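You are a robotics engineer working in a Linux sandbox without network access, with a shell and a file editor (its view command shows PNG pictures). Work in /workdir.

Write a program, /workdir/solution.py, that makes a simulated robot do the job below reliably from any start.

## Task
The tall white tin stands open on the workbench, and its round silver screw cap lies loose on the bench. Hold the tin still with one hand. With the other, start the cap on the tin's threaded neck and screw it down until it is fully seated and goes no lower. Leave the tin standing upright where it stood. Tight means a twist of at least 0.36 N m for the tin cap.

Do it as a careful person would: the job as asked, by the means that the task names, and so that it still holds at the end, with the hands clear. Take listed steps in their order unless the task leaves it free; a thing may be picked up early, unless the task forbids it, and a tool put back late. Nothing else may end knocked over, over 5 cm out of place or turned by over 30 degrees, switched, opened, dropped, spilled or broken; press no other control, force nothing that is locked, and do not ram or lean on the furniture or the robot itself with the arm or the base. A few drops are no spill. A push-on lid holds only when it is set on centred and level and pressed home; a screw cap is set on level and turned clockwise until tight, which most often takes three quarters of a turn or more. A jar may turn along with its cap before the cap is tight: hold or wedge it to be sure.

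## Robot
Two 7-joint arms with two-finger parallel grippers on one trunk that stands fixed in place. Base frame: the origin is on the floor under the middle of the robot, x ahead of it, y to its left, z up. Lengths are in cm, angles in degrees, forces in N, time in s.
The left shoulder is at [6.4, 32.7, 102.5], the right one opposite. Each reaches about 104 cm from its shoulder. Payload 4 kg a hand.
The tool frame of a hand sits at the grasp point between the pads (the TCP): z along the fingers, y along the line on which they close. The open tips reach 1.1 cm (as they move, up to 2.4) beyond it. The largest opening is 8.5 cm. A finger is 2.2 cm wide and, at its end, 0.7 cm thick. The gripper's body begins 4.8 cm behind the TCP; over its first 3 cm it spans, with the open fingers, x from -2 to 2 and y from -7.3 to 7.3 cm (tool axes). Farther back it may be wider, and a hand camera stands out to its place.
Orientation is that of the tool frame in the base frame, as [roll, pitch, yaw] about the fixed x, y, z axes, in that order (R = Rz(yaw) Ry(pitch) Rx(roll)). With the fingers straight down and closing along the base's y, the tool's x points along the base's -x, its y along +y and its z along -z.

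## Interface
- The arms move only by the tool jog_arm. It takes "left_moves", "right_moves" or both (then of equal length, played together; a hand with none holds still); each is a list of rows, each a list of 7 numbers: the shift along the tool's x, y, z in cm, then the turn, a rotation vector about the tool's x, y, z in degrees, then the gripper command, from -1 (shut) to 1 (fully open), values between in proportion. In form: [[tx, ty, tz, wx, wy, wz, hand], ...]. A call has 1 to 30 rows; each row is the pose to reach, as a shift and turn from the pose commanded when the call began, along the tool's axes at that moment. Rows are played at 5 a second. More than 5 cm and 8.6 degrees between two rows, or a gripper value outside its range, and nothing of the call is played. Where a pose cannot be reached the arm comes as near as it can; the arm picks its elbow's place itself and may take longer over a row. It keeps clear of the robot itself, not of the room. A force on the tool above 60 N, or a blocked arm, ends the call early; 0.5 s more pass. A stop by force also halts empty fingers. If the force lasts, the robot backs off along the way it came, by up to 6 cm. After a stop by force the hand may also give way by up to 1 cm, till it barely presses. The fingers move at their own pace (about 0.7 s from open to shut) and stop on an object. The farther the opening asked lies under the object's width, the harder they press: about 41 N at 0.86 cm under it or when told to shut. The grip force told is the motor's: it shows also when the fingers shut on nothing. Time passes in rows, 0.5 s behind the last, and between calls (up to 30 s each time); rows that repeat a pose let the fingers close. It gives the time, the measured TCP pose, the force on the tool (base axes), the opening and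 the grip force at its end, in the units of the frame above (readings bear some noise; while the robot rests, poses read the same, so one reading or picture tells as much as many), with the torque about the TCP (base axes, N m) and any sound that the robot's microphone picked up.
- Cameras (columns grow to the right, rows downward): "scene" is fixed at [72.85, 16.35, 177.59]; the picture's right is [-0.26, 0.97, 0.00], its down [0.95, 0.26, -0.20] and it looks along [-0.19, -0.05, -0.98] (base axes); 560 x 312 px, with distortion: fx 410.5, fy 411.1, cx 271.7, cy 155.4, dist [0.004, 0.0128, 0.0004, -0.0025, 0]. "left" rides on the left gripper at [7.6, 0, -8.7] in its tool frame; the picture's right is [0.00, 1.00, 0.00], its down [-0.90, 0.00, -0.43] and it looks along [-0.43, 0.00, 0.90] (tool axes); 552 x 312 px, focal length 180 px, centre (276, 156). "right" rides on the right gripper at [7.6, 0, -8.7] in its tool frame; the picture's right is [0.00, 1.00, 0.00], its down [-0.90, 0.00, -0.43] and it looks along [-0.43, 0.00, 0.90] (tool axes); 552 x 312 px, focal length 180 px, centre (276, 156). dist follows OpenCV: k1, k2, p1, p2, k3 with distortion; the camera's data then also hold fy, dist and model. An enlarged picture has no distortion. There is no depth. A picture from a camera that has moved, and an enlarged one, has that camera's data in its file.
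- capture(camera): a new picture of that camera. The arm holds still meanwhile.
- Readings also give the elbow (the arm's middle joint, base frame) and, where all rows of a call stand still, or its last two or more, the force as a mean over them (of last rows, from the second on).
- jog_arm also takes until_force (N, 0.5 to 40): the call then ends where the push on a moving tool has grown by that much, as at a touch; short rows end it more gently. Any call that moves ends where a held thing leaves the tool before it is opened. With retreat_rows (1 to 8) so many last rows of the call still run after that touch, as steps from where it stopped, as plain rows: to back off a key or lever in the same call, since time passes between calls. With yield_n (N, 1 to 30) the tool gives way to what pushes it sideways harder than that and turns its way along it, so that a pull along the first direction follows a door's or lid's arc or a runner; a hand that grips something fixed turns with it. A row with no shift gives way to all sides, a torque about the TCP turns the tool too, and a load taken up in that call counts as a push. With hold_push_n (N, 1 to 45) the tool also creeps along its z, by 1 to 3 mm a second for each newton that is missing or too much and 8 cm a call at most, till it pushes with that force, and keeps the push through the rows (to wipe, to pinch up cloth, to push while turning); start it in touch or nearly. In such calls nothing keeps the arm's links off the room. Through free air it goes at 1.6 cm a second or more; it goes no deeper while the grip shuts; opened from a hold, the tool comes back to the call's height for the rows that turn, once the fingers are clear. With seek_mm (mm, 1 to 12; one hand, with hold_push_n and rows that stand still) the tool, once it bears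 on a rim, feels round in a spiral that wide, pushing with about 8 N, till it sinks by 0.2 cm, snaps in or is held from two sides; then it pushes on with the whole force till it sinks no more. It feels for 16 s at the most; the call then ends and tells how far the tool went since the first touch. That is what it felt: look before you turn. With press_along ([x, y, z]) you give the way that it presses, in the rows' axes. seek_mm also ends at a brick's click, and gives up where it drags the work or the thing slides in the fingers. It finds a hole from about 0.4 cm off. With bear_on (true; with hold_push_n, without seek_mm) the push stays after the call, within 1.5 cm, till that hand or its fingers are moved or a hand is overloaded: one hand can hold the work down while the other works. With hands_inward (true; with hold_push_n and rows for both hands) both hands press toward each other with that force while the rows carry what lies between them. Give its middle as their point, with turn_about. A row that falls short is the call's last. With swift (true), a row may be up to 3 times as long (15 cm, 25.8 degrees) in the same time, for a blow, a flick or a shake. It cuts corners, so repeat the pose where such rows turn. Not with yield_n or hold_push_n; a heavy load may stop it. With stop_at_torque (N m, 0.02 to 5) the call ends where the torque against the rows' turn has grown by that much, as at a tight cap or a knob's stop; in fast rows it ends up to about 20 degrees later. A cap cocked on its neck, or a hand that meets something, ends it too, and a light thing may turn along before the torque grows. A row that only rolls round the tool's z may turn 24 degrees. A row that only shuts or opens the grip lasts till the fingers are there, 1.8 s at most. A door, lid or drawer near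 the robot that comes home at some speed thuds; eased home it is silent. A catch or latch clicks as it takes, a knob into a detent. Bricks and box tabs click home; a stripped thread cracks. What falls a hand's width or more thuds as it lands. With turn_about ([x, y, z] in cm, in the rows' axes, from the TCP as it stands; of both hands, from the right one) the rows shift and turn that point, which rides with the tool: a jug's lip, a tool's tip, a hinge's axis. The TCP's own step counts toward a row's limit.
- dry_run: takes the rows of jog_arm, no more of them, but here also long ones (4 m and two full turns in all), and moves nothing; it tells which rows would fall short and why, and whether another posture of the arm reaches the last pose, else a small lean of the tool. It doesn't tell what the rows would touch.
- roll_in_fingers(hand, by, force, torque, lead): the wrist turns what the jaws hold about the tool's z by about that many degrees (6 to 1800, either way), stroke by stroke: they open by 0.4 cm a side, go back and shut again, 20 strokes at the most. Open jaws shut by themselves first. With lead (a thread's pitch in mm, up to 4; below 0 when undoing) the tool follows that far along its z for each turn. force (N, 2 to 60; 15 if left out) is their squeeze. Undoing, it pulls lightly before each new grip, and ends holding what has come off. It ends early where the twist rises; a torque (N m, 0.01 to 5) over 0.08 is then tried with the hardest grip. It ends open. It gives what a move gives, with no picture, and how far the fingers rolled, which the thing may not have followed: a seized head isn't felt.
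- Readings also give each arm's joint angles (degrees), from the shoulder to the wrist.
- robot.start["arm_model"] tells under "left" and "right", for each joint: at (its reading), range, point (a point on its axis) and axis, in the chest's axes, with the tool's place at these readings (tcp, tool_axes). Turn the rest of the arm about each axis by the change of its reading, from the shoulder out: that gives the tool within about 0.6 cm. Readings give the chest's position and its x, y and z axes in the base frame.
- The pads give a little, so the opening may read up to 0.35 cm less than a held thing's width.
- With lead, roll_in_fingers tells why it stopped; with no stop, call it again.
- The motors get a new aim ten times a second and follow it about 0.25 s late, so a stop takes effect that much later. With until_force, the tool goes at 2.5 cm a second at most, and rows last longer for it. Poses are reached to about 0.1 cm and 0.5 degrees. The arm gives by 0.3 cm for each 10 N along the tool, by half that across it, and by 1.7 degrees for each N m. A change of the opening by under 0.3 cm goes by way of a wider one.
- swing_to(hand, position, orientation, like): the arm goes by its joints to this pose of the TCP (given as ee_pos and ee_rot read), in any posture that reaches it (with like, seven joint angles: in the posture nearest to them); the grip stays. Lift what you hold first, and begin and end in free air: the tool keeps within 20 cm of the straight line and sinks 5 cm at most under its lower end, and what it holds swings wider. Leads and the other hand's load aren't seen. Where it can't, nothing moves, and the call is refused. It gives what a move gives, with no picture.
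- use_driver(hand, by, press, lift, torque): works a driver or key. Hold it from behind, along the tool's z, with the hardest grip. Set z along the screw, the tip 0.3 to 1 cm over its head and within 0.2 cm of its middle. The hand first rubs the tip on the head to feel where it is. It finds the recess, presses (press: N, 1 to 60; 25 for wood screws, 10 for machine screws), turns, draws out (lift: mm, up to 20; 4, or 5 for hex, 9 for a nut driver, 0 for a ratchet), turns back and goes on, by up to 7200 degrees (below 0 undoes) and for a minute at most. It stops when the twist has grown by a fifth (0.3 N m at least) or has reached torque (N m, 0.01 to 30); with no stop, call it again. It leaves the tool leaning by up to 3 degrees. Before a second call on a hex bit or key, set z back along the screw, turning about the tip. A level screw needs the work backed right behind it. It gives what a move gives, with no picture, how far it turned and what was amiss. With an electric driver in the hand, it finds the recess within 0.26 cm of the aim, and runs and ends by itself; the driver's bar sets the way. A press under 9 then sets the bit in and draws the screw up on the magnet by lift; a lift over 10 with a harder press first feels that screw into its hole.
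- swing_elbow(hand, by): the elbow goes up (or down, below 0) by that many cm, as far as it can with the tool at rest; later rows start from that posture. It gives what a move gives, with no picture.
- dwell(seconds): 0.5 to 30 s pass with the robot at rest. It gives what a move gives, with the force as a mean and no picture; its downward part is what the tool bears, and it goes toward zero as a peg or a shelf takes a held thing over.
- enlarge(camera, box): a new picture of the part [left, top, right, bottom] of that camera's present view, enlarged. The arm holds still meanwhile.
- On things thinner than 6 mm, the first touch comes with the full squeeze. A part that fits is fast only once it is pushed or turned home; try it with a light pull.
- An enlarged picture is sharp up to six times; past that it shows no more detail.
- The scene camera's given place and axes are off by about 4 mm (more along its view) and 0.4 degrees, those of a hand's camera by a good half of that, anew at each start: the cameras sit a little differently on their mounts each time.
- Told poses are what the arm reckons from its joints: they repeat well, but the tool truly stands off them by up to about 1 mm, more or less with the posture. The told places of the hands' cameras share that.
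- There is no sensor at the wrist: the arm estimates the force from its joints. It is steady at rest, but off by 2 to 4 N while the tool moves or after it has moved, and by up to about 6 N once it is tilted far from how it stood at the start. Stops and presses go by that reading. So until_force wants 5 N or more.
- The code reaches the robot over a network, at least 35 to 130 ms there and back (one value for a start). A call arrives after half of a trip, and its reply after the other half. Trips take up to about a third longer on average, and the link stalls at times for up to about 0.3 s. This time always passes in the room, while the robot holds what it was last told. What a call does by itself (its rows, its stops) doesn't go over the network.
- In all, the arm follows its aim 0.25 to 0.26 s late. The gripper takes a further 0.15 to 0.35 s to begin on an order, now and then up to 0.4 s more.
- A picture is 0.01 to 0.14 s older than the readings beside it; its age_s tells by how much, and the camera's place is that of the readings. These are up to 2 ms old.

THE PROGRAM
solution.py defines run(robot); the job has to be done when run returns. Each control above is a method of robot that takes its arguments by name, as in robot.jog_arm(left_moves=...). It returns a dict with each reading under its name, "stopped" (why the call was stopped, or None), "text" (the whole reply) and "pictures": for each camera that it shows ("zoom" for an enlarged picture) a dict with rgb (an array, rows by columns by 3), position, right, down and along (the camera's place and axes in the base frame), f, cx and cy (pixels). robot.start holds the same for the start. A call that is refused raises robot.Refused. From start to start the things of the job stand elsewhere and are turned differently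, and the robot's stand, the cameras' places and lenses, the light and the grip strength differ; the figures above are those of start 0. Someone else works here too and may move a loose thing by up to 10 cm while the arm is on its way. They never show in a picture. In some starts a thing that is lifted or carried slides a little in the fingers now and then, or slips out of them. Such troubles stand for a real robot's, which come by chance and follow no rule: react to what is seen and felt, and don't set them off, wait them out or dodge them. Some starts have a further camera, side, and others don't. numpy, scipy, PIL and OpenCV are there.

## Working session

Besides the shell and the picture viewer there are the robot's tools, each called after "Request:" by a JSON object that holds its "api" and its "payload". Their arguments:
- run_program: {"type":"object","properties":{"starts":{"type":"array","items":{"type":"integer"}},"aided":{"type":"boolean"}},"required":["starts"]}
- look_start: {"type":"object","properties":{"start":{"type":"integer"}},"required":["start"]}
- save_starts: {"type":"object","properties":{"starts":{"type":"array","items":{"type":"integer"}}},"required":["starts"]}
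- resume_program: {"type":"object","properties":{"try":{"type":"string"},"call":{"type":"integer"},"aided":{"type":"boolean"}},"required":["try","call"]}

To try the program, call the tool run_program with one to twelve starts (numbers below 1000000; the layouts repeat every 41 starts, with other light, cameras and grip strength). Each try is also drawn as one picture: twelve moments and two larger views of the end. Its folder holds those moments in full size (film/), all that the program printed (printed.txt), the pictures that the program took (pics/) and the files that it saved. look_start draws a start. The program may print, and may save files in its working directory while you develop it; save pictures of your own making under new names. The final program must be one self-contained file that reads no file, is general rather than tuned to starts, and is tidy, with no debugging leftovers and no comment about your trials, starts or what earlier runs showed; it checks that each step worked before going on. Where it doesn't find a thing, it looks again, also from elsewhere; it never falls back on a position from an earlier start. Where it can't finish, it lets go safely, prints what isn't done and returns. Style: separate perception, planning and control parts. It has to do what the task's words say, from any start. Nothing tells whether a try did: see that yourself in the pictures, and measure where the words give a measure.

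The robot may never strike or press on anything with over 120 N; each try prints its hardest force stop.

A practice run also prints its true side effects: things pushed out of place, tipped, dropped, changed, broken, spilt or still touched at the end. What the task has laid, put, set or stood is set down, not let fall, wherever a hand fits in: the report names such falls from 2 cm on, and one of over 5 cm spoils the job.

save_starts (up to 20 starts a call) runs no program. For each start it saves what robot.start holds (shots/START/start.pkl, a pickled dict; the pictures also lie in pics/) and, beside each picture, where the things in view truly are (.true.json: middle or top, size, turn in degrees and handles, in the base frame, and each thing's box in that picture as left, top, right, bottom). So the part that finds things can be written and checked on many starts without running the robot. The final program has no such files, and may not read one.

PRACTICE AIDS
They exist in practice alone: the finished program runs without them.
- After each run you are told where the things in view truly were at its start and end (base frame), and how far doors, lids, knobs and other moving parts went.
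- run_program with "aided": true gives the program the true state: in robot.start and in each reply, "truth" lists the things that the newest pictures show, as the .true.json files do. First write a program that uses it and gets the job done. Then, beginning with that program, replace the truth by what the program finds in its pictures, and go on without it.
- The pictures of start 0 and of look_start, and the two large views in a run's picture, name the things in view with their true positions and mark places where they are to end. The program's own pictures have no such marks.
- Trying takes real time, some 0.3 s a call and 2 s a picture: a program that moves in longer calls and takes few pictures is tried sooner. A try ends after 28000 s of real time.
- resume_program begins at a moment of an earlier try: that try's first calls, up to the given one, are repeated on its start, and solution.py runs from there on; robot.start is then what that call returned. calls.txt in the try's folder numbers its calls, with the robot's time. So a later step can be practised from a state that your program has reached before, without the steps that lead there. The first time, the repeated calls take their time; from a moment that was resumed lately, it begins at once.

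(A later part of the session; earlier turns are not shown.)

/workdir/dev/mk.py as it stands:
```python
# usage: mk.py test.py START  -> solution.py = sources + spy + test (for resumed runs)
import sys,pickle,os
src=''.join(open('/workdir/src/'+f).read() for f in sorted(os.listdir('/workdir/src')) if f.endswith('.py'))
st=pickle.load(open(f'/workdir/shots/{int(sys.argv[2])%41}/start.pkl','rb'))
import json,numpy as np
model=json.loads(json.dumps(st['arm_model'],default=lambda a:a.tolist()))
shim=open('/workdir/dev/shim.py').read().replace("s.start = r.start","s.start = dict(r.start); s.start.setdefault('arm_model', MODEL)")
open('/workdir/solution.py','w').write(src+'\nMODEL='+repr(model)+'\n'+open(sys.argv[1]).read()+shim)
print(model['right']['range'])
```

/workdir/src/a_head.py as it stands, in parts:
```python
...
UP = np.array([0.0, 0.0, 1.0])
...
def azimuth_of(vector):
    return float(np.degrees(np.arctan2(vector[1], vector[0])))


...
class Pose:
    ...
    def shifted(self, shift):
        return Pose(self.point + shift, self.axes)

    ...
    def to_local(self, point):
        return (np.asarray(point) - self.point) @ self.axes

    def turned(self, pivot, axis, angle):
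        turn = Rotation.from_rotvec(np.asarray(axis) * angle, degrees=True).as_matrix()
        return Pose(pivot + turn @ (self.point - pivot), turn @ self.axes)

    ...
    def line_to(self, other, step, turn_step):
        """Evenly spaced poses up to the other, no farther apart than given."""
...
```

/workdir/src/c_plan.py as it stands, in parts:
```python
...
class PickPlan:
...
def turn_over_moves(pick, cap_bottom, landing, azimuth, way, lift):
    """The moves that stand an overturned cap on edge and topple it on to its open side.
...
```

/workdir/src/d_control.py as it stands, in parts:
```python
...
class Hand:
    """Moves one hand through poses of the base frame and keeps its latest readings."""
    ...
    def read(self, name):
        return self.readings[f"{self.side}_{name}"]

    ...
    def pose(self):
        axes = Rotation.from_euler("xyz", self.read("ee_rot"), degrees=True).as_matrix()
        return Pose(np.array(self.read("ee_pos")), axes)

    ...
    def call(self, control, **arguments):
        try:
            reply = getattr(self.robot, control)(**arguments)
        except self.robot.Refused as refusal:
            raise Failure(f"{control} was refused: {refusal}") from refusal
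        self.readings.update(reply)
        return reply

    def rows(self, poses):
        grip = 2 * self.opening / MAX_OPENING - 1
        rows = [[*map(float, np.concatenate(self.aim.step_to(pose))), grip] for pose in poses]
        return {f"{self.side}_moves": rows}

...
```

Request:
{"api": "run_program", "payload": {"starts": [1,2,4,8,9,11], "aided": true}}

```text
start 1: the program ran to its end; ended at 250 s after 144 calls; force stops 0; side effects: none; picture: runs/020_start1/film.png
truly, at the start (base frame, cm): mould release tin middle [67.5, 9.6, 86.1], turned -45.0 degrees; good bin middle [67.2, 54.5, 81.0], turned -43.0 degrees
truly, at the end (base frame, cm): mould release tin middle [67.5, 9.4, 86.1], turned -46.0 degrees; tin cap middle [67.5, 9.4, 93.8], turned 69.0 degrees; good bin middle [67.2, 54.5, 81.0], turned -43.0 degrees; reject bin middle [58.0, 63.7, 81.0], turned -45.0 degrees
truly, parts that move: second near bristle tips slides from 0 (shut) to 28 (open) mm: -0 at the start, -0 to -0 on the way, -0 at the end; first near bristle tuft turns from 0 (shut) to 50 (open) degrees: 0 at the start, 0 to 0 on the way, 0 at the end; second near bristle tuft turns from 0 (shut) to 50 (open) degrees: -0 at the start, -0 to -0 on the way, -0 at the end
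BAD SET 21.210558808993692 291.6425519779412 [ 0.19718396 -0.048308    0.        ]
touch 0.18551394357433248
Setback: stopped in row 1 (right hand): the held thing left the tool; the commanded pose is now the measured one.
The cap is seated and tight, and the tin stands where it stood.

start 2: the program ran to its end; ended at 269 s after 158 calls; force stops 0; side effects: none; picture: runs/020_start2/film.png
truly, at the start (base frame, cm): mould release tin middle [67.5, 9.6, 86.1], turned -45.0 degrees
truly, at the end (base frame, cm): mould release tin middle [67.5, 9.5, 86.1], turned -46.0 degrees; tin cap middle [67.5, 9.5, 93.8], turned 59.0 degrees; good bin middle [67.2, 54.5, 81.0], turned -43.0 degrees; reject bin middle [58.0, 63.7, 81.0], turned -45.0 degrees
truly, parts that move: first near bristle tips slides from 0 (shut) to 28 (open) mm: -0 at the start, -0 to -0 on the way, -0 at the end; second near bristle tips slides from 0 (shut) to 28 (open) mm: -0 at the start, -0 to -0 on the way, -0 at the end; first near bristle tuft turns from 0 (shut) to 50 (open) degrees: 0 at the start, 0 to 0 on the way, 0 at the end; second near bristle tuft turns from 0 (shut) to 50 (open) degrees: -0 at the start, -0 to -0 on the way, -0 at the end
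Setback: stopped in row 8 (right hand): the held thing left the tool; the commanded pose is now the measured one.
BAD SET 14.415860235018233 341.62561849755724 [-0.27475712 -0.12837642  0.        ]
touch -0.7714993892039843
The cap is seated and tight, and the tin stands where it stood.

start 4: the program ran to its end; ended at 241 s after 145 calls; force stops 0; side effects: none; picture: runs/020_start4/film.png
truly, at the start (base frame, cm): mould release tin middle [71.1, 6.0, 86.1], turned -45.0 degrees
truly, at the end (base frame, cm): mould release tin middle [71.1, 6.0, 86.1], turned -47.0 degrees; tin cap middle [71.1, 6.0, 93.8], turned 66.0 degrees; good bin middle [70.7, 50.9, 81.0], turned -43.0 degrees; reject bin middle [61.5, 60.1, 81.0], turned -45.0 degrees; raw component middle [97.7, 39.2, 78.7], turned -38.0 degrees
truly, parts that move: second near bristle tips slides from 0 (shut) to 28 (open) mm: -0 at the start, -0 to -0 on the way, -0 at the end; first near bristle tuft turns from 0 (shut) to 50 (open) degrees: 0 at the start, 0 to 0 on the way, 0 at the end; second near bristle tuft turns from 0 (shut) to 50 (open) degrees: -0 at the start, -0 to -0 on the way, -0 at the end
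BAD SET 15.823463899138309 175.7342132053076 [-0.17033544  0.21278483  0.        ]
touch -0.362242834236983
The cap is seated and tight, and the tin stands where it stood.

start 8: the program ran to its end; ended at 387 s after 357 calls; force stops 0; side effects: none; picture: runs/020_start8/film.png
truly, at the start (base frame, cm): mould release tin middle [67.5, 9.6, 86.1], turned -45.0 degrees
truly, at the end (base frame, cm): mould release tin middle [67.5, 9.6, 86.1], turned -45.0 degrees; tin cap middle [80.1, -0.6, 80.0], turned 154.0 degrees
truly, parts that move: first near bristle tips slides from 0 (shut) to 28 (open) mm: -0 at the start, -0 to -0 on the way, -0 at the end; second near bristle tips slides from 0 (shut) to 28 (open) mm: -0 at the start, -0 to -0 on the way, -0 at the end; first near bristle tuft turns from 0 (shut) to 50 (open) degrees: 0 at the start, 0 to 0 on the way, 0 at the end; second near bristle tuft turns from 0 (shut) to 50 (open) degrees: -0 at the start, -0 to -0 on the way, -0 at the end
Setback: stopped in row 10 (right hand): the held thing left the tool; the commanded pose is now the measured one.
Setback: stopped in row 18 (right hand): the held thing left the tool; the commanded pose is now the measured one.
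Setback: stopped in row 13 (right hand): the held thing left the tool; the commanded pose is now the measured one.
Setback: the cap is not found on the bench.
Setback: the cap is not found on the bench.
Setback: the cap is not found on the bench.
Setback: the cap is not found on the bench.
Setback: the cap is not found on the bench.
Not done: the cap is not screwed down tight.

start 9: the program ran to its end; ended at 318 s after 192 calls; force stops 0; side effects: none; picture: runs/020_start9/film.png
truly, at the start (base frame, cm): mould release tin middle [71.1, 6.0, 86.1], turned -45.0 degrees
truly, at the end (base frame, cm): mould release tin middle [71.0, 5.8, 86.1], turned -47.0 degrees; tin cap middle [71.0, 5.8, 93.8], turned 79.0 degrees; good bin middle [70.7, 50.9, 81.0], turned -43.0 degrees; reject bin middle [61.5, 60.1, 81.0], turned -45.0 degrees; raw component middle [97.6, 39.3, 78.7], turned -38.0 degrees; batch card middle [100.4, 3.6, 78.0], turned -42.0 degrees; ink pad middle [89.4, 53.4, 78.8], turned -45.0 degrees
truly, parts that move: second near bristle tips slides from 0 (shut) to 28 (open) mm: -0 at the start, -0 to -0 on the way, -0 at the end; first near bristle tuft turns from 0 (shut) to 50 (open) degrees: 0 at the start, 0 to 0 on the way, 0 at the end; second near bristle tuft turns from 0 (shut) to 50 (open) degrees: -0 at the start, -0 to -0 on the way, -0 at the end
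Setback: stopped in row 18 (right hand): the held thing left the tool; the commanded pose is now the measured one.
BAD SET 17.955685191546483 30.86915141352391 [ 0.01596291 -0.32591069  0.        ]
touch -0.5422428342369756
Setback: the fingers did not get the cap.
The cap is seated and tight, and the tin stands where it stood.

start 11: the program ran to its end; ended at 239 s after 147 calls; force stops 0; side effects: none; picture: runs/020_start11/film.png
truly, at the start (base frame, cm): mould release tin middle [67.5, 2.5, 86.1], turned -45.0 degrees
truly, at the end (base frame, cm): mould release tin middle [67.6, 2.5, 86.1], turned -50.0 degrees; tin cap middle [67.6, 2.5, 93.8], turned 64.0 degrees; good bin middle [67.2, 47.4, 81.0], turned -43.0 degrees; reject bin middle [58.0, 56.6, 81.0], turned -45.0 degrees; raw component middle [94.1, 35.7, 78.7], turned -38.0 degrees; ink pad middle [85.9, 49.9, 78.8], turned -45.0 degrees; batch card middle [96.9, 0.0, 78.0], turned -42.0 degrees
truly, parts that move: second near bristle tuft turns from 0 (shut) to 50 (open) degrees: -0 at the start, -0 to -0 on the way, -0 at the end
BAD SET 16.60897614284793 327.49898546185744 [ 0.49750856 -0.01491967  0.        ]
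touch 0.23320522980706637
The cap is seated and tight, and the tin stands where it stood.
```

```bash
cd /workdir && for s in 8 2 9 1; do echo == $s; grep -n -B2 -A2 "held thing left" runs/020_start$s/spy.txt | sed -E "s/\[[-0-9., ]{30,}\] \[/[/" | cut -c1-330; done; cat runs/020_start8/dbg.txt | head -60
```

```text
== 8
36-36 jog_arm {} right 70.9 [78.06, -2.34, 80.69] [-179.9, -39.8, 23.3] 5.8 [0.0, -0.1, -1.1] [('mould', [67.5, 9.5, 86.1], -45.0, 0), ('tin c', [78.5, -2.1, 78.7], -45.0, 0)] []
37-37 jog_arm {} right 72.8 [78.06, -2.35, 80.68] [-179.9, -39.8, 23.3] 4.0 [-0.1, -0.1, -1.4] [('mould', [67.5, 9.5, 86.1], -45.0, 0), ('tin c', [78.5, -2.1, 78.8], -45.0, 0)] []
38:38 jog_arm {} right 75.3 [78.14, -2.26, 92.69] [-179.9, -40.1, 23.3] 0.0 [1.7, -1.0, -0.4] [('mould', [67.5, 9.5, 86.1], -45.0, 0), ('tin c', [83.2, -8.1, 78.7], 117.0, 180)] ['stopped in row 10 (right hand): the held thing left the tool; the commanded pose is now the measured one']
39-39 dwell {'seconds': 0.5}  76.4 [78.11, -2.27, 92.65] [-179.9, -39.9, 23.3] 0.0 [1.2, -1.4, -0.6] [('mould', [67.5, 9.5, 86.1], -45.0, 0), ('tin c', [83.2, -8.1, 78.7], 117.0, 180)] []
40-40 jog_arm {} right 78.4 [78.11, -2.27, 92.64] [-179.9, -39.9, 23.3] 5.8 [0.3, -1.3, -1.0] [('mould', [67.5, 9.5, 86.1], -45.0, 0), ('tin c', [83.2, -8.1, 78.7], 117.0, 180)] []
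--
67-67 jog_arm {} right 118.2 [82.38, -8.45, 80.54] [-180.0, -49.9, 18.1] 5.8 [1.8, -1.1, -0.9] [('mould', [67.5, 9.5, 86.1], -45.0, 0), ('tin c', [83.2, -8.1, 78.7], 117.0, 180)] []
68-68 jog_arm {} right 120.0 [82.37, -8.45, 80.52] [180.0, -49.8, 18.1] 3.96 [1.8, -1.3, -1.0] [('mould', [67.5, 9.5, 86.1], -45.0, 0), ('tin c', [83.2, -8.1, 78.8], 117.0, 180)] []
69:69 jog_arm {} right 124.0 [79.85, -0.72, 85.57] [-152.6, -39.3, -18.8] 0.0 [0.8, -2.4, -2.4] [('mould', [67.5, 9.5, 86.1], -45.0, 0), ('tin c', [79.4, 1.8, 78.7], 140.0, 180)] ['stopped in row 18 (right hand): the held thing left the tool; the commanded pose is now the measured one']
70-70 dwell {'seconds': 0.5}  125.1 [79.83, -0.72, 85.55] [-152.6, -39.3, -18.7] 0.0 [0.7, -2.1, -2.3] [('mould', [67.5, 9.5, 86.1], -45.0, 0), ('tin c', [79.4, 1.8, 78.7], 140.0, 180)] []
71-71 jog_arm {} right 127.3 [79.83, -0.72, 85.55] [-152.6, -39.3, -18.7] 5.84 [0.5, -2.0, -1.1] [('mould', [67.5, 9.5, 86.1], -45.0, 0), ('tin c', [79.4, 1.8, 78.7], 140.0, 180)] []
--
96-96 jog_arm {} right 164.9 [78.6, 1.33, 80.61] [-179.8, -49.7, 25.1] 5.84 [1.6, -0.4, -1.5] [('mould', [67.5, 9.5, 86.1], -45.0, 0), ('tin c', [79.4, 1.8, 78.7], 140.0, 180)] []
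97-97 jog_arm {} right 166.9 [78.61, 1.34, 80.6] [-179.9, -49.7, 24.9] 4.0 [0.5, -1.3, -1.3] [('mould', [67.5, 9.5, 86.1], -45.0, 0), ('tin c', [79.5, 1.8, 78.8], 140.0, 180)] []
98:98 jog_arm {} right 170.0 [79.75, -0.67, 85.57] [-153.4, -40.5, -10.7] 0.0 [2.3, -1.0, -1.4] [('mould', [67.5, 9.6, 86.1], -45.0, 0), ('tin c', [80.1, -0.6, 80.0], 154.0, 90)] ['stopped in row 13 (right hand): the held thing left the tool; the commanded pose is now the measured one']
99-99 dwell {'seconds': 0.5}  171.1 [79.77, -0.67, 85.61] [-153.4, -40.5, -10.7] 0.0 [1.9, -0.6, -1.7] [('mould', [67.5, 9.6, 86.1], -45.0, 0), ('tin c', [80.1, -0.6, 80.0], 154.0, 90)] []
100-100 jog_arm {} right 173.3 [79.77, -0.68, 85.6] [-153.4, -40.5, -10.7] 5.8 [1.1, -0.1, -1.6] [('mould', [67.5, 9.5, 86.1], -45.0, 0), ('tin c', [80.1, -0.6, 80.0], 154.0, 90)] []
== 2
37-37 jog_arm {} right 73.9 [77.79, -2.43, 80.54] [179.9, -39.7, 22.8] 5.84 [0.0, -3.3, -0.5] [('mould', [67.5, 9.5, 86.1], -46.0, 0), ('tin c', [78.5, -2.1, 78.7], -45.0, 0)] []
38-38 jog_arm {} right 75.8 [77.79, -2.43, 80.54] [179.9, -39.7, 22.8] 3.99 [-0.6, -3.1, -0.8] [('mould', [67.5, 9.5, 86.1], -46.0, 0), ('tin c', [78.5, -2.1, 78.8], -45.0, 0)] []
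39:39 jog_arm {} right 78.0 [77.77, -2.39, 90.57] [179.9, -40.0, 22.8] 0.0 [-0.8, -0.7, 0.0] [('mould', [67.5, 9.5, 86.1], -46.0, 0), ('tin c', [78.0, -3.2, 78.7], -48.0, 0)] ['stopped in row 8 (right hand): the held thing left the tool; the commanded pose is now the measured one']
40-40 dwell {'seconds': 0.5}  79.1 [77.74, -2.42, 90.32] [179.9, -39.8, 22.8] 0.0 [0.3, -2.9, 0.1] [('mould', [67.5, 9.5, 86.1], -46.0, 0), ('tin c', [78.0, -3.2, 78.7], -48.0, 0)] []
41-41 jog_arm {} right 81.2 [77.73, -2.42, 90.32] [179.9, -39.8, 22.8] 5.8 [-0.1, -1.4, 0.2] [('mould', [67.5, 9.5, 86.1], -46.0, 0), ('tin c', [78.0, -3.2, 78.7], -48.0, 0)] []
== 9
39-39 jog_arm {} right 70.2 [81.32, -5.82, 80.54] [180.0, -39.9, 19.6] 5.85 [0.9, 0.6, 2.2] [('mould', [71.0, 6.0, 86.1], -46.0, 0), ('tin c', [82.0, -5.6, 78.7], -45.0, 0)] []
40-40 jog_arm {} right 72.3 [81.32, -5.82, 80.53] [180.0, -39.8, 19.6] 4.0 [0.8, 0.5, 2.3] [('mould', [71.0, 6.0, 86.1], -46.0, 0), ('tin c', [82.0, -5.6, 78.8], -45.0, 0)] []
41:41 jog_arm {} right 76.4 [79.53, -2.75, 99.56] [179.9, -40.0, 26.3] 0.0 [1.5, 1.2, 1.9] [('mould', [71.0, 6.0, 86.1], -46.0, 0), ('tin c', [79.5, -7.3, 78.7], -47.0, 0)] ['heard: thud', 'stopped in row 18 (right hand): the held thing left the tool; the commanded pose is now the measured one']
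42-42 dwell {'seconds': 0.5}  77.4 [79.61, -2.88, 99.56] [179.7, -40.0, 26.2] 0.0 [0.3, 0.8, 1.9] [('mould', [71.0, 6.0, 86.1], -46.0, 0), ('tin c', [79.5, -7.3, 78.7], -47.0, 0)] []
43-43 jog_arm {} right 79.6 [79.6, -2.87, 99.56] [179.7, -40.0, 26.2] 5.8 [0.5, 0.7, 1.9] [('mould', [71.0, 6.0, 86.1], -46.0, 0), ('tin c', [79.5, -7.3, 78.7], -47.0, 0)] []
== 1
47-47 jog_arm {} right 95.2 [67.02, 8.9, 99.7] [-179.8, -40.1, 43.5] 5.8 [0.1, -0.2, 0.3] [('mould', [67.5, 9.5, 86.1], -46.0, 0), ('tin c', [67.6, 9.2, 94.3], -27.0, 23)] []
48-48 jog_arm {} right 97.7 [67.22, 9.16, 96.83] [-179.8, -40.1, 43.6] 5.8 [1.2, 1.0, 1.1] [('mould', [67.5, 9.5, 86.1], -46.0, 0), ('tin c', [67.6, 9.2, 94.3], -27.0, 23)] []
49:49 jog_arm {} right 99.5 [66.93, 9.86, 97.96] [-179.6, -41.6, 43.7] 0.0 [-0.2, 3.0, 2.6] [('mould', [67.5, 9.4, 86.1], -46.0, 0), ('tin c', [67.9, 9.2, 94.3], -30.0, 23)] ['stopped in row 1 (right hand): the held thing left the tool; the commanded pose is now the measured one']
50-50 dwell {'seconds': 0.5}  100.6 [66.94, 9.87, 97.94] [-179.7, -41.5, 43.8] 0.0 [0.1, 2.9, 2.9] [('mould', [67.5, 9.4, 86.1], -46.0, 0), ('tin c', [67.9, 9.2, 94.3], -30.0, 23)] []
51-51 jog_arm {} right 102.7 [67.1, 9.6, 97.64] [-179.4, -41.0, 43.7] 5.84 [2.0, 1.2, -2.1] [('mould', [67.5, 9.5, 86.1], -46.0, 0), ('tin c', [67.6, 9.4, 94.1], -25.0, 0)] []
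4 survey [67.62  9.98 93.5 ] [78.8  -1.83 77.3 ]
8 tin [67.6   9.37 94.25] 0.871
10 tin [67.6   9.42 94.2 ] 0.816
12 tin [67.58  9.47 94.2 ] 0.759
16 tin [67.58  9.44 94.23] 0.689
17 side CapSide(toward=array([-0.69,  0.72,  0.  ]), offset=-1.275, height=-1.187, tilt=-7.5, score=1.001)
28 bias [67.61  9.59 -0.    0.07] [ 0.    0.01  0.01  0.   -0.01 -0.01]
32 hover [78.8  -1.83 78.  ] [78.58 -2.04 78.  ]
32 ring 4.625 4.378
35 bench 78.050 [78.61 -2.1  78.  ] force 28.9
47 side CapSide(toward=array([-0.69,  0.72,  0.  ]), offset=-1.293, height=-1.200, tilt=-7.5, score=1.055)
56 hover [83.48 -7.81 78.  ] [83.32 -8.07 78.  ]
56 ring 36.370 8.382
63 hover [83.34 -8.14 78.  ] [83.31 -8.07 78.  ]
63 ring 54.004 6.216
66 bench 78.074 [83.34 -8.13 78.  ] force 28.8
78 side CapSide(toward=array([-0.69,  0.72,  0.  ]), offset=-1.293, height=-1.187, tilt=-7.5, score=1.038)
87 hover [79.65  2.21 78.  ] [79.53  1.87 78.  ]
87 ring 48.325 8.996
92 hover [79.57  1.81 78.  ] [79.56  1.89 78.  ]
92 ring 54.621 6.803
95 bench 78.052 [79.59  1.82 78.  ] force 28.4
107 side CapSide(toward=array([-0.69,  0.72,  0.  ]), offset=-1.256, height=-1.200, tilt=-7.5, score=1.046)
```

View /workdir/runs/020_start8/film.png

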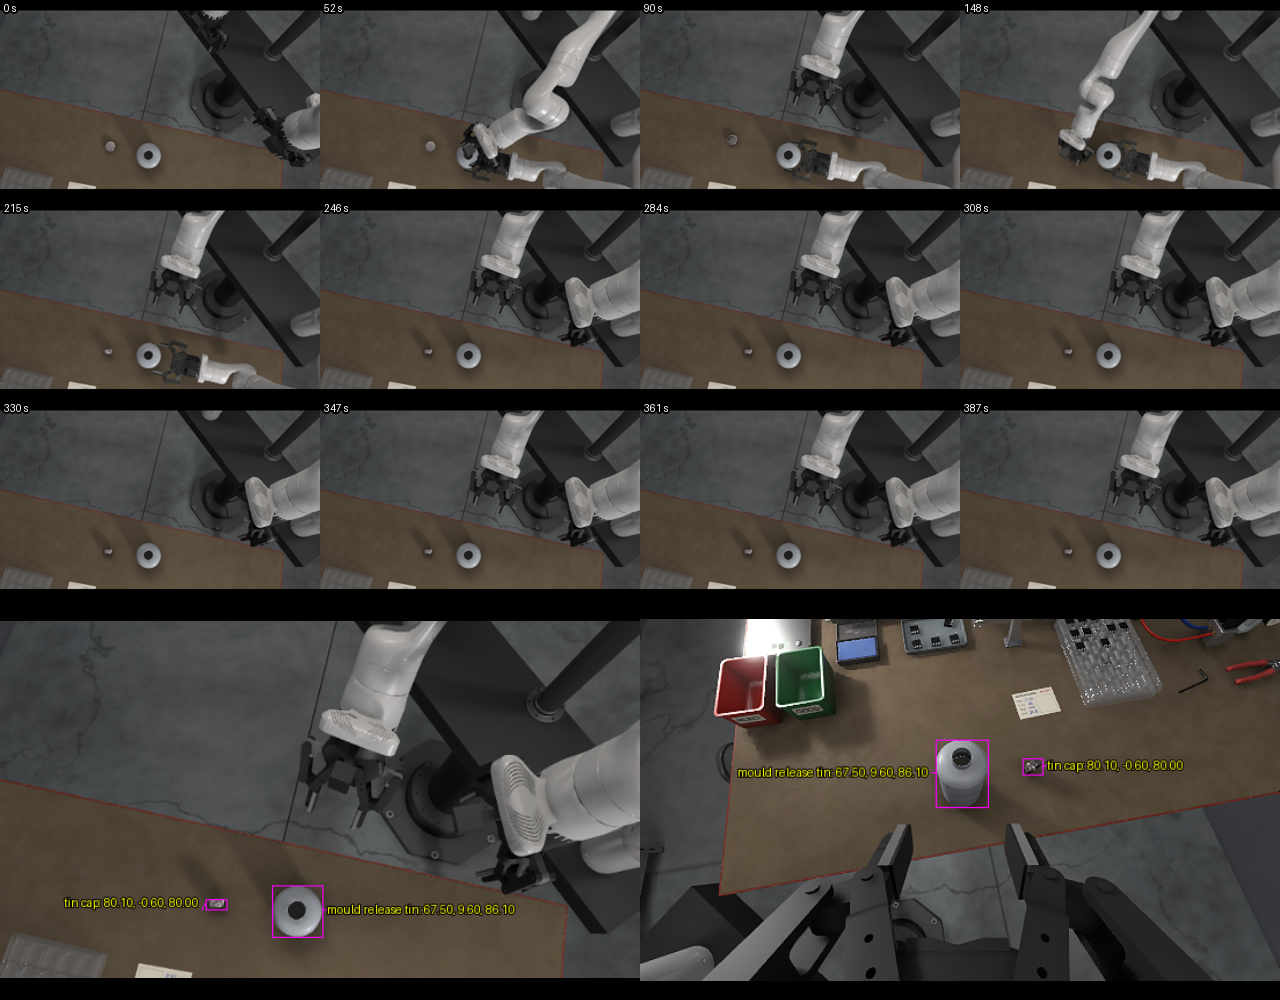

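```bash
cd /workdir && sed -n '53,70p;88,99p' runs/020_start8/spy.txt | cut -c1-300; sed -n '66,70p' runs/020_start8/calls.txt | cut -c1-600; ls runs/020_start8/pics | sed -n '1,200p' | grep -E "^0(6[6-9]|9[6-9])" ; ls dev
```

```text
53 jog_arm {} right 96.8 [82.91, -7.88, 99.95] [-180.0, -40.2, 18.4] 5.8 [18.7, 46.4, 2.0, 58.2, -3.3, 35.3, 2.6] [0.1, -0.5, -1.9] [('mould', [67.5, 9.6, 86.1], -45.0, 0), ('tin c', [83.2, -8.1, 78.7], 117.0, 180)] []
54 jog_arm {} right 99.2 [82.95, -7.88, 85.18] [-180.0, -40.2, 18.4] 5.8 [18.2, 55.7, 0.8, 67.8, -3.4, 16.4, 3.4] [1.8, -1.3, -0.7] [('mould', [67.5, 9.6, 86.1], -45.0, 0), ('tin c', [83.2, -8.1, 78.7], 117.0, 180)] []
55 capture {'camera': 'right'}        [('mould', [67.5, 9.6, 86.1], -45.0, 0), ('tin c', [83.2, -8.1, 78.7], 117.0, 180)] ['taken']
56 enlarge {'camera': 'right', 'box': [212, 165, 346, 241]}        [('mould', [67.5, 9.5, 86.1], -45.0, 0), ('tin c', [83.2, -8.1, 78.7], 117.0, 180)] ['4.10 times; it has an f, cx and cy of its own']
57 jog_arm {} right 101.8 [82.94, -7.84, 99.94] [-180.0, -40.2, 18.4] 5.8 [19.6, 46.5, 3.9, 58.1, -5.6, 35.4, 3.9] [0.8, -0.9, -0.5] [('mould', [67.5, 9.6, 86.1], -45.0, 0), ('tin c', [83.2, -8.1, 78.7], 117.0, 180)] []
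58 jog_arm {} right 103.7 [82.41, -8.27, 99.8] [179.7, -50.1, 18.3] 5.8 [18.9, 42.3, 2.1, 73.9, -6.1, 13.8, 5.5] [0.6, -0.4, -1.7] [('mould', [67.5, 9.5, 86.1], -45.0, 0), ('tin c', [83.2, -8.1, 78.7], 117.0, 180)] []
59 dwell {'seconds': 0.5}  104.8 [82.4, -8.27, 99.78] [179.7, -50.0, 18.3] 5.8 [18.9, 42.3, 2.1, 73.9, -6.1, 13.8, 5.5] [0.4, -0.3, -2.1] [('mould', [67.5, 9.5, 86.1], -45.0, 0), ('tin c', [83.2, -8.1, 78.7], 117.0, 180)] []
60 jog_arm {} right 106.1 [82.35, -8.53, 99.72] [-179.8, -50.4, 17.5] 5.8 [18.8, 42.2, 2.2, 74.7, -6.3, 12.9, 5.2] [0.8, -0.5, -1.7] [('mould', [67.5, 9.5, 86.1], -45.0, 0), ('tin c', [83.2, -8.1, 78.7], 117.0, 180)] []
61 jog_arm {} right 108.5 [82.29, -8.45, 85.05] [-179.8, -50.2, 17.5] 5.8 [17.2, 54.3, -1.0, 80.8, -5.6, -5.2, 6.1] [1.0, 0.0, -1.3] [('mould', [67.5, 9.5, 86.1], -45.0, 0), ('tin c', [83.2, -8.1, 78.7], 117.0, 180)] []
62 capture {'camera': 'right'}        [('mould', [67.5, 9.5, 86.1], -45.0, 0), ('tin c', [83.2, -8.1, 78.7], 117.0, 180)] ['taken']
63 enlarge {'camera': 'right', 'box': [207, 165, 341, 241]}        [('mould', [67.5, 9.5, 86.1], -45.0, 0), ('tin c', [83.2, -8.1, 78.7], 117.0, 180)] ['4.10 times; it has an f, cx and cy of its own']
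64 jog_arm {} right 110.6 [82.31, -8.42, 82.51] [-179.8, -50.2, 17.5] 5.8 [16.9, 56.8, -1.5, 80.8, -5.3, -7.9, 6.1] [0.6, -1.1, 0.6] [('mould', [67.5, 9.5, 86.1], -45.0, 0), ('tin c', [83.2, -8.1, 78.7], 117.0, 180)] []
65 jog_arm {'until_force': 6.0} right 115.6 [82.31, -8.39, 80.18] [180.0, -50.5, 17.6] 5.8 [17.0, 59.3, -1.5, 80.9, -5.2, -10.8, 6.0] [0.7, -0.4, 0.4] [('mould', [67.5, 9.5, 86.1], -45.0, 0), ('tin c', [83.2, -8.1, 78.7], 117.0, 180)] ["stopped in row 22 (right hand): the force on the tool changed b
66 dwell {'seconds': 0.5}  116.6 [82.31, -8.39, 80.2] [-179.5, -50.2, 17.2] 5.8 [16.7, 59.3, -1.9, 80.6, -5.0, -10.2, 6.0] [1.7, -0.7, 0.1] [('mould', [67.5, 9.5, 86.1], -45.0, 0), ('tin c', [83.2, -8.1, 78.7], 117.0, 180)] []
67 jog_arm {} right 118.2 [82.38, -8.45, 80.54] [-180.0, -49.9, 18.1] 5.8 [16.4, 58.9, -2.1, 80.3, -4.5, -9.0, 6.3] [1.8, -1.1, -0.9] [('mould', [67.5, 9.5, 86.1], -45.0, 0), ('tin c', [83.2, -8.1, 78.7], 117.0, 180)] []
68 jog_arm {} right 120.0 [82.37, -8.45, 80.52] [180.0, -49.8, 18.1] 3.96 [16.4, 58.9, -2.1, 80.3, -4.5, -9.0, 6.3] [1.8, -1.3, -1.0] [('mould', [67.5, 9.5, 86.1], -45.0, 0), ('tin c', [83.2, -8.1, 78.8], 117.0, 180)] []
69 jog_arm {} right 124.0 [79.85, -0.72, 85.57] [-152.6, -39.3, -18.8] 0.0 [28.5, 54.2, 7.4, 76.2, -24.3, 3.7, -11.9] [0.8, -2.4, -2.4] [('mould', [67.5, 9.5, 86.1], -45.0, 0), ('tin c', [79.4, 1.8, 78.7], 140.0, 180)] ['stopped in row 18 (right hand): the held thing left the tool; the commanded pos
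70 dwell {'seconds': 0.5}  125.1 [79.83, -0.72, 85.55] [-152.6, -39.3, -18.7] 0.0 [28.5, 54.2, 7.4, 76.2, -24.3, 3.7, -11.9] [0.7, -2.1, -2.3] [('mould', [67.5, 9.5, 86.1], -45.0, 0), ('tin c', [79.4, 1.8, 78.7], 140.0, 180)] []
88 jog_arm {} right 151.0 [79.03, 1.99, 99.89] [-179.8, -40.2, 25.5] 5.84 [26.0, 46.6, 1.3, 57.9, -2.1, 35.3, 1.4] [0.8, -1.7, -1.8] [('mould', [67.5, 9.6, 86.1], -45.0, 0), ('tin c', [79.4, 1.8, 78.7], 140.0, 180)] []
89 jog_arm {} right 152.9 [78.6, 1.5, 99.7] [179.8, -50.1, 25.9] 5.84 [25.4, 42.5, 0.3, 73.7, -2.1, 13.7, 2.4] [0.8, -0.7, -2.8] [('mould', [67.5, 9.5, 86.1], -45.0, 0), ('tin c', [79.4, 1.8, 78.7], 140.0, 180)] []
90 jog_arm {} right 155.3 [78.62, 1.43, 85.02] [179.8, -50.0, 25.9] 5.84 [24.7, 54.5, -0.8, 80.0, -1.8, -4.6, 2.7] [1.4, -1.1, -0.9] [('mould', [67.5, 9.6, 86.1], -45.0, 0), ('tin c', [79.4, 1.8, 78.7], 140.0, 180)] []
91 capture {'camera': 'right'}        [('mould', [67.5, 9.5, 86.1], -45.0, 0), ('tin c', [79.4, 1.8, 78.7], 140.0, 180)] ['taken']
92 enlarge {'camera': 'right', 'box': [208, 169, 343, 246]}        [('mould', [67.5, 9.5, 86.1], -45.0, 0), ('tin c', [79.4, 1.8, 78.7], 140.0, 180)] ['4.05 times; it has an f, cx and cy of its own']
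93 jog_arm {} right 157.3 [78.65, 1.47, 82.53] [179.8, -50.1, 25.9] 5.84 [24.6, 57.0, -1.0, 80.1, -1.7, -7.1, 2.7] [0.6, -1.4, -1.3] [('mould', [67.5, 9.5, 86.1], -45.0, 0), ('tin c', [79.4, 1.8, 78.7], 140.0, 180)] []
94 jog_arm {'until_force': 6.0} right 162.3 [78.71, 1.51, 80.16] [-180.0, -50.4, 25.8] 5.84 [24.3, 59.6, -1.5, 80.0, -1.3, -9.9, 2.8] [0.4, -1.2, -0.3] [('mould', [67.5, 9.5, 86.1], -45.0, 0), ('tin c', [79.4, 1.8, 78.7], 140.0, 180)] ["stopped in row 22 (right hand): the force on the tool changed b
95 dwell {'seconds': 0.5}  163.3 [78.72, 1.52, 80.16] [-180.0, -50.4, 25.8] 5.84 [24.3, 59.6, -1.5, 80.0, -1.3, -9.9, 2.8] [0.7, -0.7, -0.6] [('mould', [67.5, 9.5, 86.1], -45.0, 0), ('tin c', [79.4, 1.8, 78.7], 140.0, 180)] []
96 jog_arm {} right 164.9 [78.6, 1.33, 80.61] [-179.8, -49.7, 25.1] 5.84 [24.6, 58.8, -0.9, 80.0, -1.9, -8.5, 2.5] [1.6, -0.4, -1.5] [('mould', [67.5, 9.5, 86.1], -45.0, 0), ('tin c', [79.4, 1.8, 78.7], 140.0, 180)] []
97 jog_arm {} right 166.9 [78.61, 1.34, 80.6] [-179.9, -49.7, 24.9] 4.0 [25.2, 58.8, -0.2, 79.9, -2.5, -8.5, 2.3] [0.5, -1.3, -1.3] [('mould', [67.5, 9.5, 86.1], -45.0, 0), ('tin c', [79.5, 1.8, 78.8], 140.0, 180)] []
98 jog_arm {} right 170.0 [79.75, -0.67, 85.57] [-153.4, -40.5, -10.7] 0.0 [19.7, 54.4, -4.8, 76.5, -13.1, 2.3, -8.7] [2.3, -1.0, -1.4] [('mould', [67.5, 9.6, 86.1], -45.0, 0), ('tin c', [80.1, -0.6, 80.0], 154.0, 90)] ['stopped in row 13 (right hand): the held thing left the tool; the commanded pos
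99 dwell {'seconds': 0.5}  171.1 [79.77, -0.67, 85.61] [-153.4, -40.5, -10.7] 0.0 [19.7, 54.4, -4.8, 76.5, -13.1, 2.3, -8.7] [1.9, -0.6, -1.7] [('mould', [67.5, 9.6, 86.1], -45.0, 0), ('tin c', [80.1, -0.6, 80.0], 154.0, 90)] []
66 116.6 s dwell
67 118.2 s jog_arm
68 120.0 s jog_arm
69 124.0 s jog_arm
70 125.1 s dwell
067_right.json
067_right.png
068_zoom.json
068_zoom.png
096_scene.json
096_scene.png
097_zoom.json
097_zoom.png
build.sh
e1.py
e2.py
e3.py
e4.py
e5.py
e6.py
k1.py
kin.py
lib.py
mk.py
mont.py
ov.py
ov0.png
ov1.png
ov2.png
ov3.png
shim.py
sides.py
solution_009.py
src_011
sum.py
t.png
t_plan.py
t_plan2.py
t_prof.py
t_scene.py
util.py
x_cock.py
x_moved.py
```

```bash
cd /workdir && cat > dev/x_roll.py <<'E'


def run(robot):
    readings = dict(robot.start)
    hand = Hand(robot, 'right', readings)
    hand.opening = 0.0
    cap = np.array([83.34, -8.13, 78.074])
    pick = PickPlan(18.1, 50.0, None)
    for landing in (np.array([78.8, -1.83, 78.0]),):
        straight = azimuth_of(landing - hand.arm.shoulder)
        plan = turn_over_moves(pick, cap, landing, straight - 20, -1, 6.0)
    poses = []
    for corner in plan.rolling[:4]:
        poses += (poses[-1] if poses else hand.aim).line_to(corner, 1.5, 5.0)
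    for k in range(0, len(poses), 3):
        r = hand.call('jog_arm', **hand.rows(poses[k:k + 3]))
        hand.aim = poses[k:k + 3][-1]
        c = [t for t in r['truth'] if t['name'] == 'tin cap']
        print(k, hand.read('ee_pos'), hand.read('ee_rot'), hand.read('grip_width'), hand.read('grip_force'), c and (np.round(hand.pose.to_local(c[0]['centre']), 2), c[0]['tilt']), r['stopped'])
        if r['stopped']: break
E
python3 dev/mk.py dev/x_roll.py 8
```

```text
[[-175.0, 175.0], [-126.0, 126.0], [-175.0, 175.0], [2.0, 145.0], [-175.0, 175.0], [-117.0, 117.0], [-175.0, 175.0]]
```

Request:
{"api": "resume_program", "payload": {"try": "020_start8", "call": 68, "aided": true}}

```text
start 8: the program ran to its end; ended at 126 s after 5 calls; force stops 0; side effects: release tin is still touched; picture: runs/021_start8/film.png
truly, at the start (base frame, cm): mould release tin middle [67.5, 9.6, 86.1], turned -45.0 degrees
truly, at the end (base frame, cm): mould release tin middle [67.5, 9.5, 86.1], turned -45.0 degrees; tin cap middle [81.2, -1.8, 78.7], turned 133.0 degrees; batch card middle [96.9, 7.1, 78.0], turned -42.0 degrees; finished component middle [115.4, 5.9, 80.7], turned -44.0 degrees; finished component middle [117.1, -1.8, 79.0], turned -44.0 degrees; upper front blister tray middle [118.6, -0.3, 80.5], turned -45.0 degrees; blister tray middle [118.6, -0.3, 78.8], turned -45.0 degrees; finished component middle [120.1, 1.3, 80.7], turned -43.0 degrees; raw component middle [97.8, 39.1, 78.7], turned -44.0 degrees; raw component middle [94.1, 42.8, 78.7], turned -38.0 degrees
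0 [82.33, -8.45, 84.19] [180.0, -49.8, 18.1] 3.96 28.1 (array([-0.76, -0.06,  1.87]), 180) None
3 [81.96, -7.18, 86.48] [180.0, -49.8, 18.1] 3.96 27.6 (array([-0.77, -0.1 ,  1.85]), 180) None
6 [80.8, -3.35, 85.92] [179.6, -50.1, 18.5] 3.96 28.6 (array([-0.78, -0.06,  1.91]), 179) None
9 [80.46, -1.92, 85.68] [169.2, -48.2, 32.1] 3.64 1.5 (array([-4.5 , -0.51,  4.98]), 175) None
12 [80.45, -1.87, 85.67] [162.6, -46.3, 41.2] 0.0 21.7 (array([-4.62, -1.15,  5.15]), 180) stopped in row 3 (right hand): the held thing left the tool; the commanded pose is now the measured one
```

```bash
cd /workdir && cat > dev/x_roll.py <<'E'


def run(robot):
    readings = dict(robot.start)
    hand = Hand(robot, 'right', readings)
    hand.opening = 0.0
    a = hand.aim.shifted(3 * UP)
    b = a.turned(a.point, a.axes[:, 2], 30).shifted(1.5 * UP)
    c = a.turned(a.point, a.axes[:, 2], -30).shifted(1.5 * UP)
    poses = []
    for corner in [a, b, a, c, a, a.shifted(np.array([-3, 4, 0])), a, a.shifted(np.array([-3, 4, 0])), a]:
        poses += (poses[-1] if poses else hand.aim).line_to(corner, 1.5, 5.0)
    for k in range(0, len(poses), 2):
        r = hand.call('jog_arm', **hand.rows(poses[k:k + 2]))
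        hand.aim = poses[k:k + 2][-1]
        c = [t for t in r['truth'] if t['name'] == 'tin cap']
        print(k, r['clock'], hand.read('ee_pos'), hand.read('ee_rot'), hand.read('grip_width'), hand.read('grip_force'), c and (np.round(hand.pose.to_local(c[0]['centre']), 2), c[0]['tilt']), r['stopped'])
        if r['stopped']: break
E
python3 dev/mk.py dev/x_roll.py 8
```

```text
[[-175.0, 175.0], [-126.0, 126.0], [-175.0, 175.0], [2.0, 145.0], [-175.0, 175.0], [-117.0, 117.0], [-175.0, 175.0]]
```

Request:
{"api": "resume_program", "payload": {"try": "020_start8", "call": 68, "aided": true}}

```text
start 8: the program ran to its end; ended at 129 s after 9 calls; force stops 0; side effects: release tin is still touched; picture: runs/022_start8/film.png
truly, at the start (base frame, cm): mould release tin middle [67.5, 9.6, 86.1], turned -45.0 degrees
truly, at the end (base frame, cm): mould release tin middle [67.5, 9.5, 86.1], turned -45.0 degrees; tin cap middle [83.1, -8.3, 78.7], turned 127.0 degrees; batch card middle [96.9, 7.1, 78.0], turned -42.0 degrees; finished component middle [117.1, -1.8, 79.0], turned -44.0 degrees; finished component middle [115.4, 5.9, 80.7], turned -44.0 degrees; upper front blister tray middle [118.6, -0.3, 80.5], turned -45.0 degrees; blister tray middle [118.6, -0.3, 78.8], turned -45.0 degrees; finished component middle [120.1, 1.3, 80.7], turned -43.0 degrees; finished component middle [118.5, 9.0, 80.7], turned -45.0 degrees; finished component middle [120.8, 6.6, 80.7], turned -44.0 degrees; finished component middle [121.5, 12.0, 80.7], turned -45.0 degrees; second near bristle tuft middle [113.2, 23.1, 89.5], turned to -0.0 degrees (shut 0.0, open 50.0); finished component middle [125.5, 2.0, 80.7], turned -46.0 degrees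; first near bristle tuft middle [111.0, 25.3, 89.5], turned to 0.0 degrees (shut 0.0, open 50.0)
truly, parts that move: second near bristle tuft turns from 0 (shut) to 50 (open) degrees: -0 at the start, -0 to -0 on the way, -0 at the end; first near bristle tuft turns from 0 (shut) to 50 (open) degrees: 0 at the start, 0 to 0 on the way, 0 at the end; second near bristle tips slides from 0 (shut) to 28 (open) mm: -0 at the start, -0 to -0 on the way, -0 at the end
0 121.0 [82.37, -8.46, 82.59] [180.0, -49.8, 18.1] 3.96 28.1 (array([-0.79, -0.08,  1.84]), 180) None
2 122.0 [82.38, -8.55, 83.74] [-174.5, -49.6, 10.8] 3.96 28.7 (array([-0.75, -0.11,  1.82]), 177) None
4 123.0 [82.34, -8.45, 84.3] [-163.0, -47.8, -4.3] 3.96 28.6 (array([-0.71,  0.02,  1.83]), 169) None
6 124.0 [82.34, -8.51, 84.77] [-153.6, -44.1, -17.5] 3.96 28.6 (array([-0.77,  0.01,  1.91]), 162) None
8 125.0 [82.34, -8.49, 84.79] [-153.4, -43.9, -17.7] 3.96 28.4 (array([-0.71,  0.01,  1.85]), 161) None
10 125.9 [82.32, -8.44, 84.25] [-163.0, -47.7, -4.5] 3.96 28.4 (array([-0.73, -0.06,  1.89]), 169) None
12 126.9 [82.33, -8.47, 83.73] [-174.3, -49.6, 10.6] 3.96 28.9 (array([-0.72, -0.02,  1.84]), 177) None
14 127.9 [82.35, -8.51, 83.76] [174.7, -49.6, 24.9] 3.87 0.1 (array([-2.97, -0.2 ,  3.54]), 169) None
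16 129.1 [82.43, -8.54, 84.19] [166.3, -48.6, 35.7] 0.0 23.7 (array([-3.67, -0.79,  4.07]), 180) stopped in row 2 (right hand): the held thing left the tool; the commanded pose is now the measured one
```

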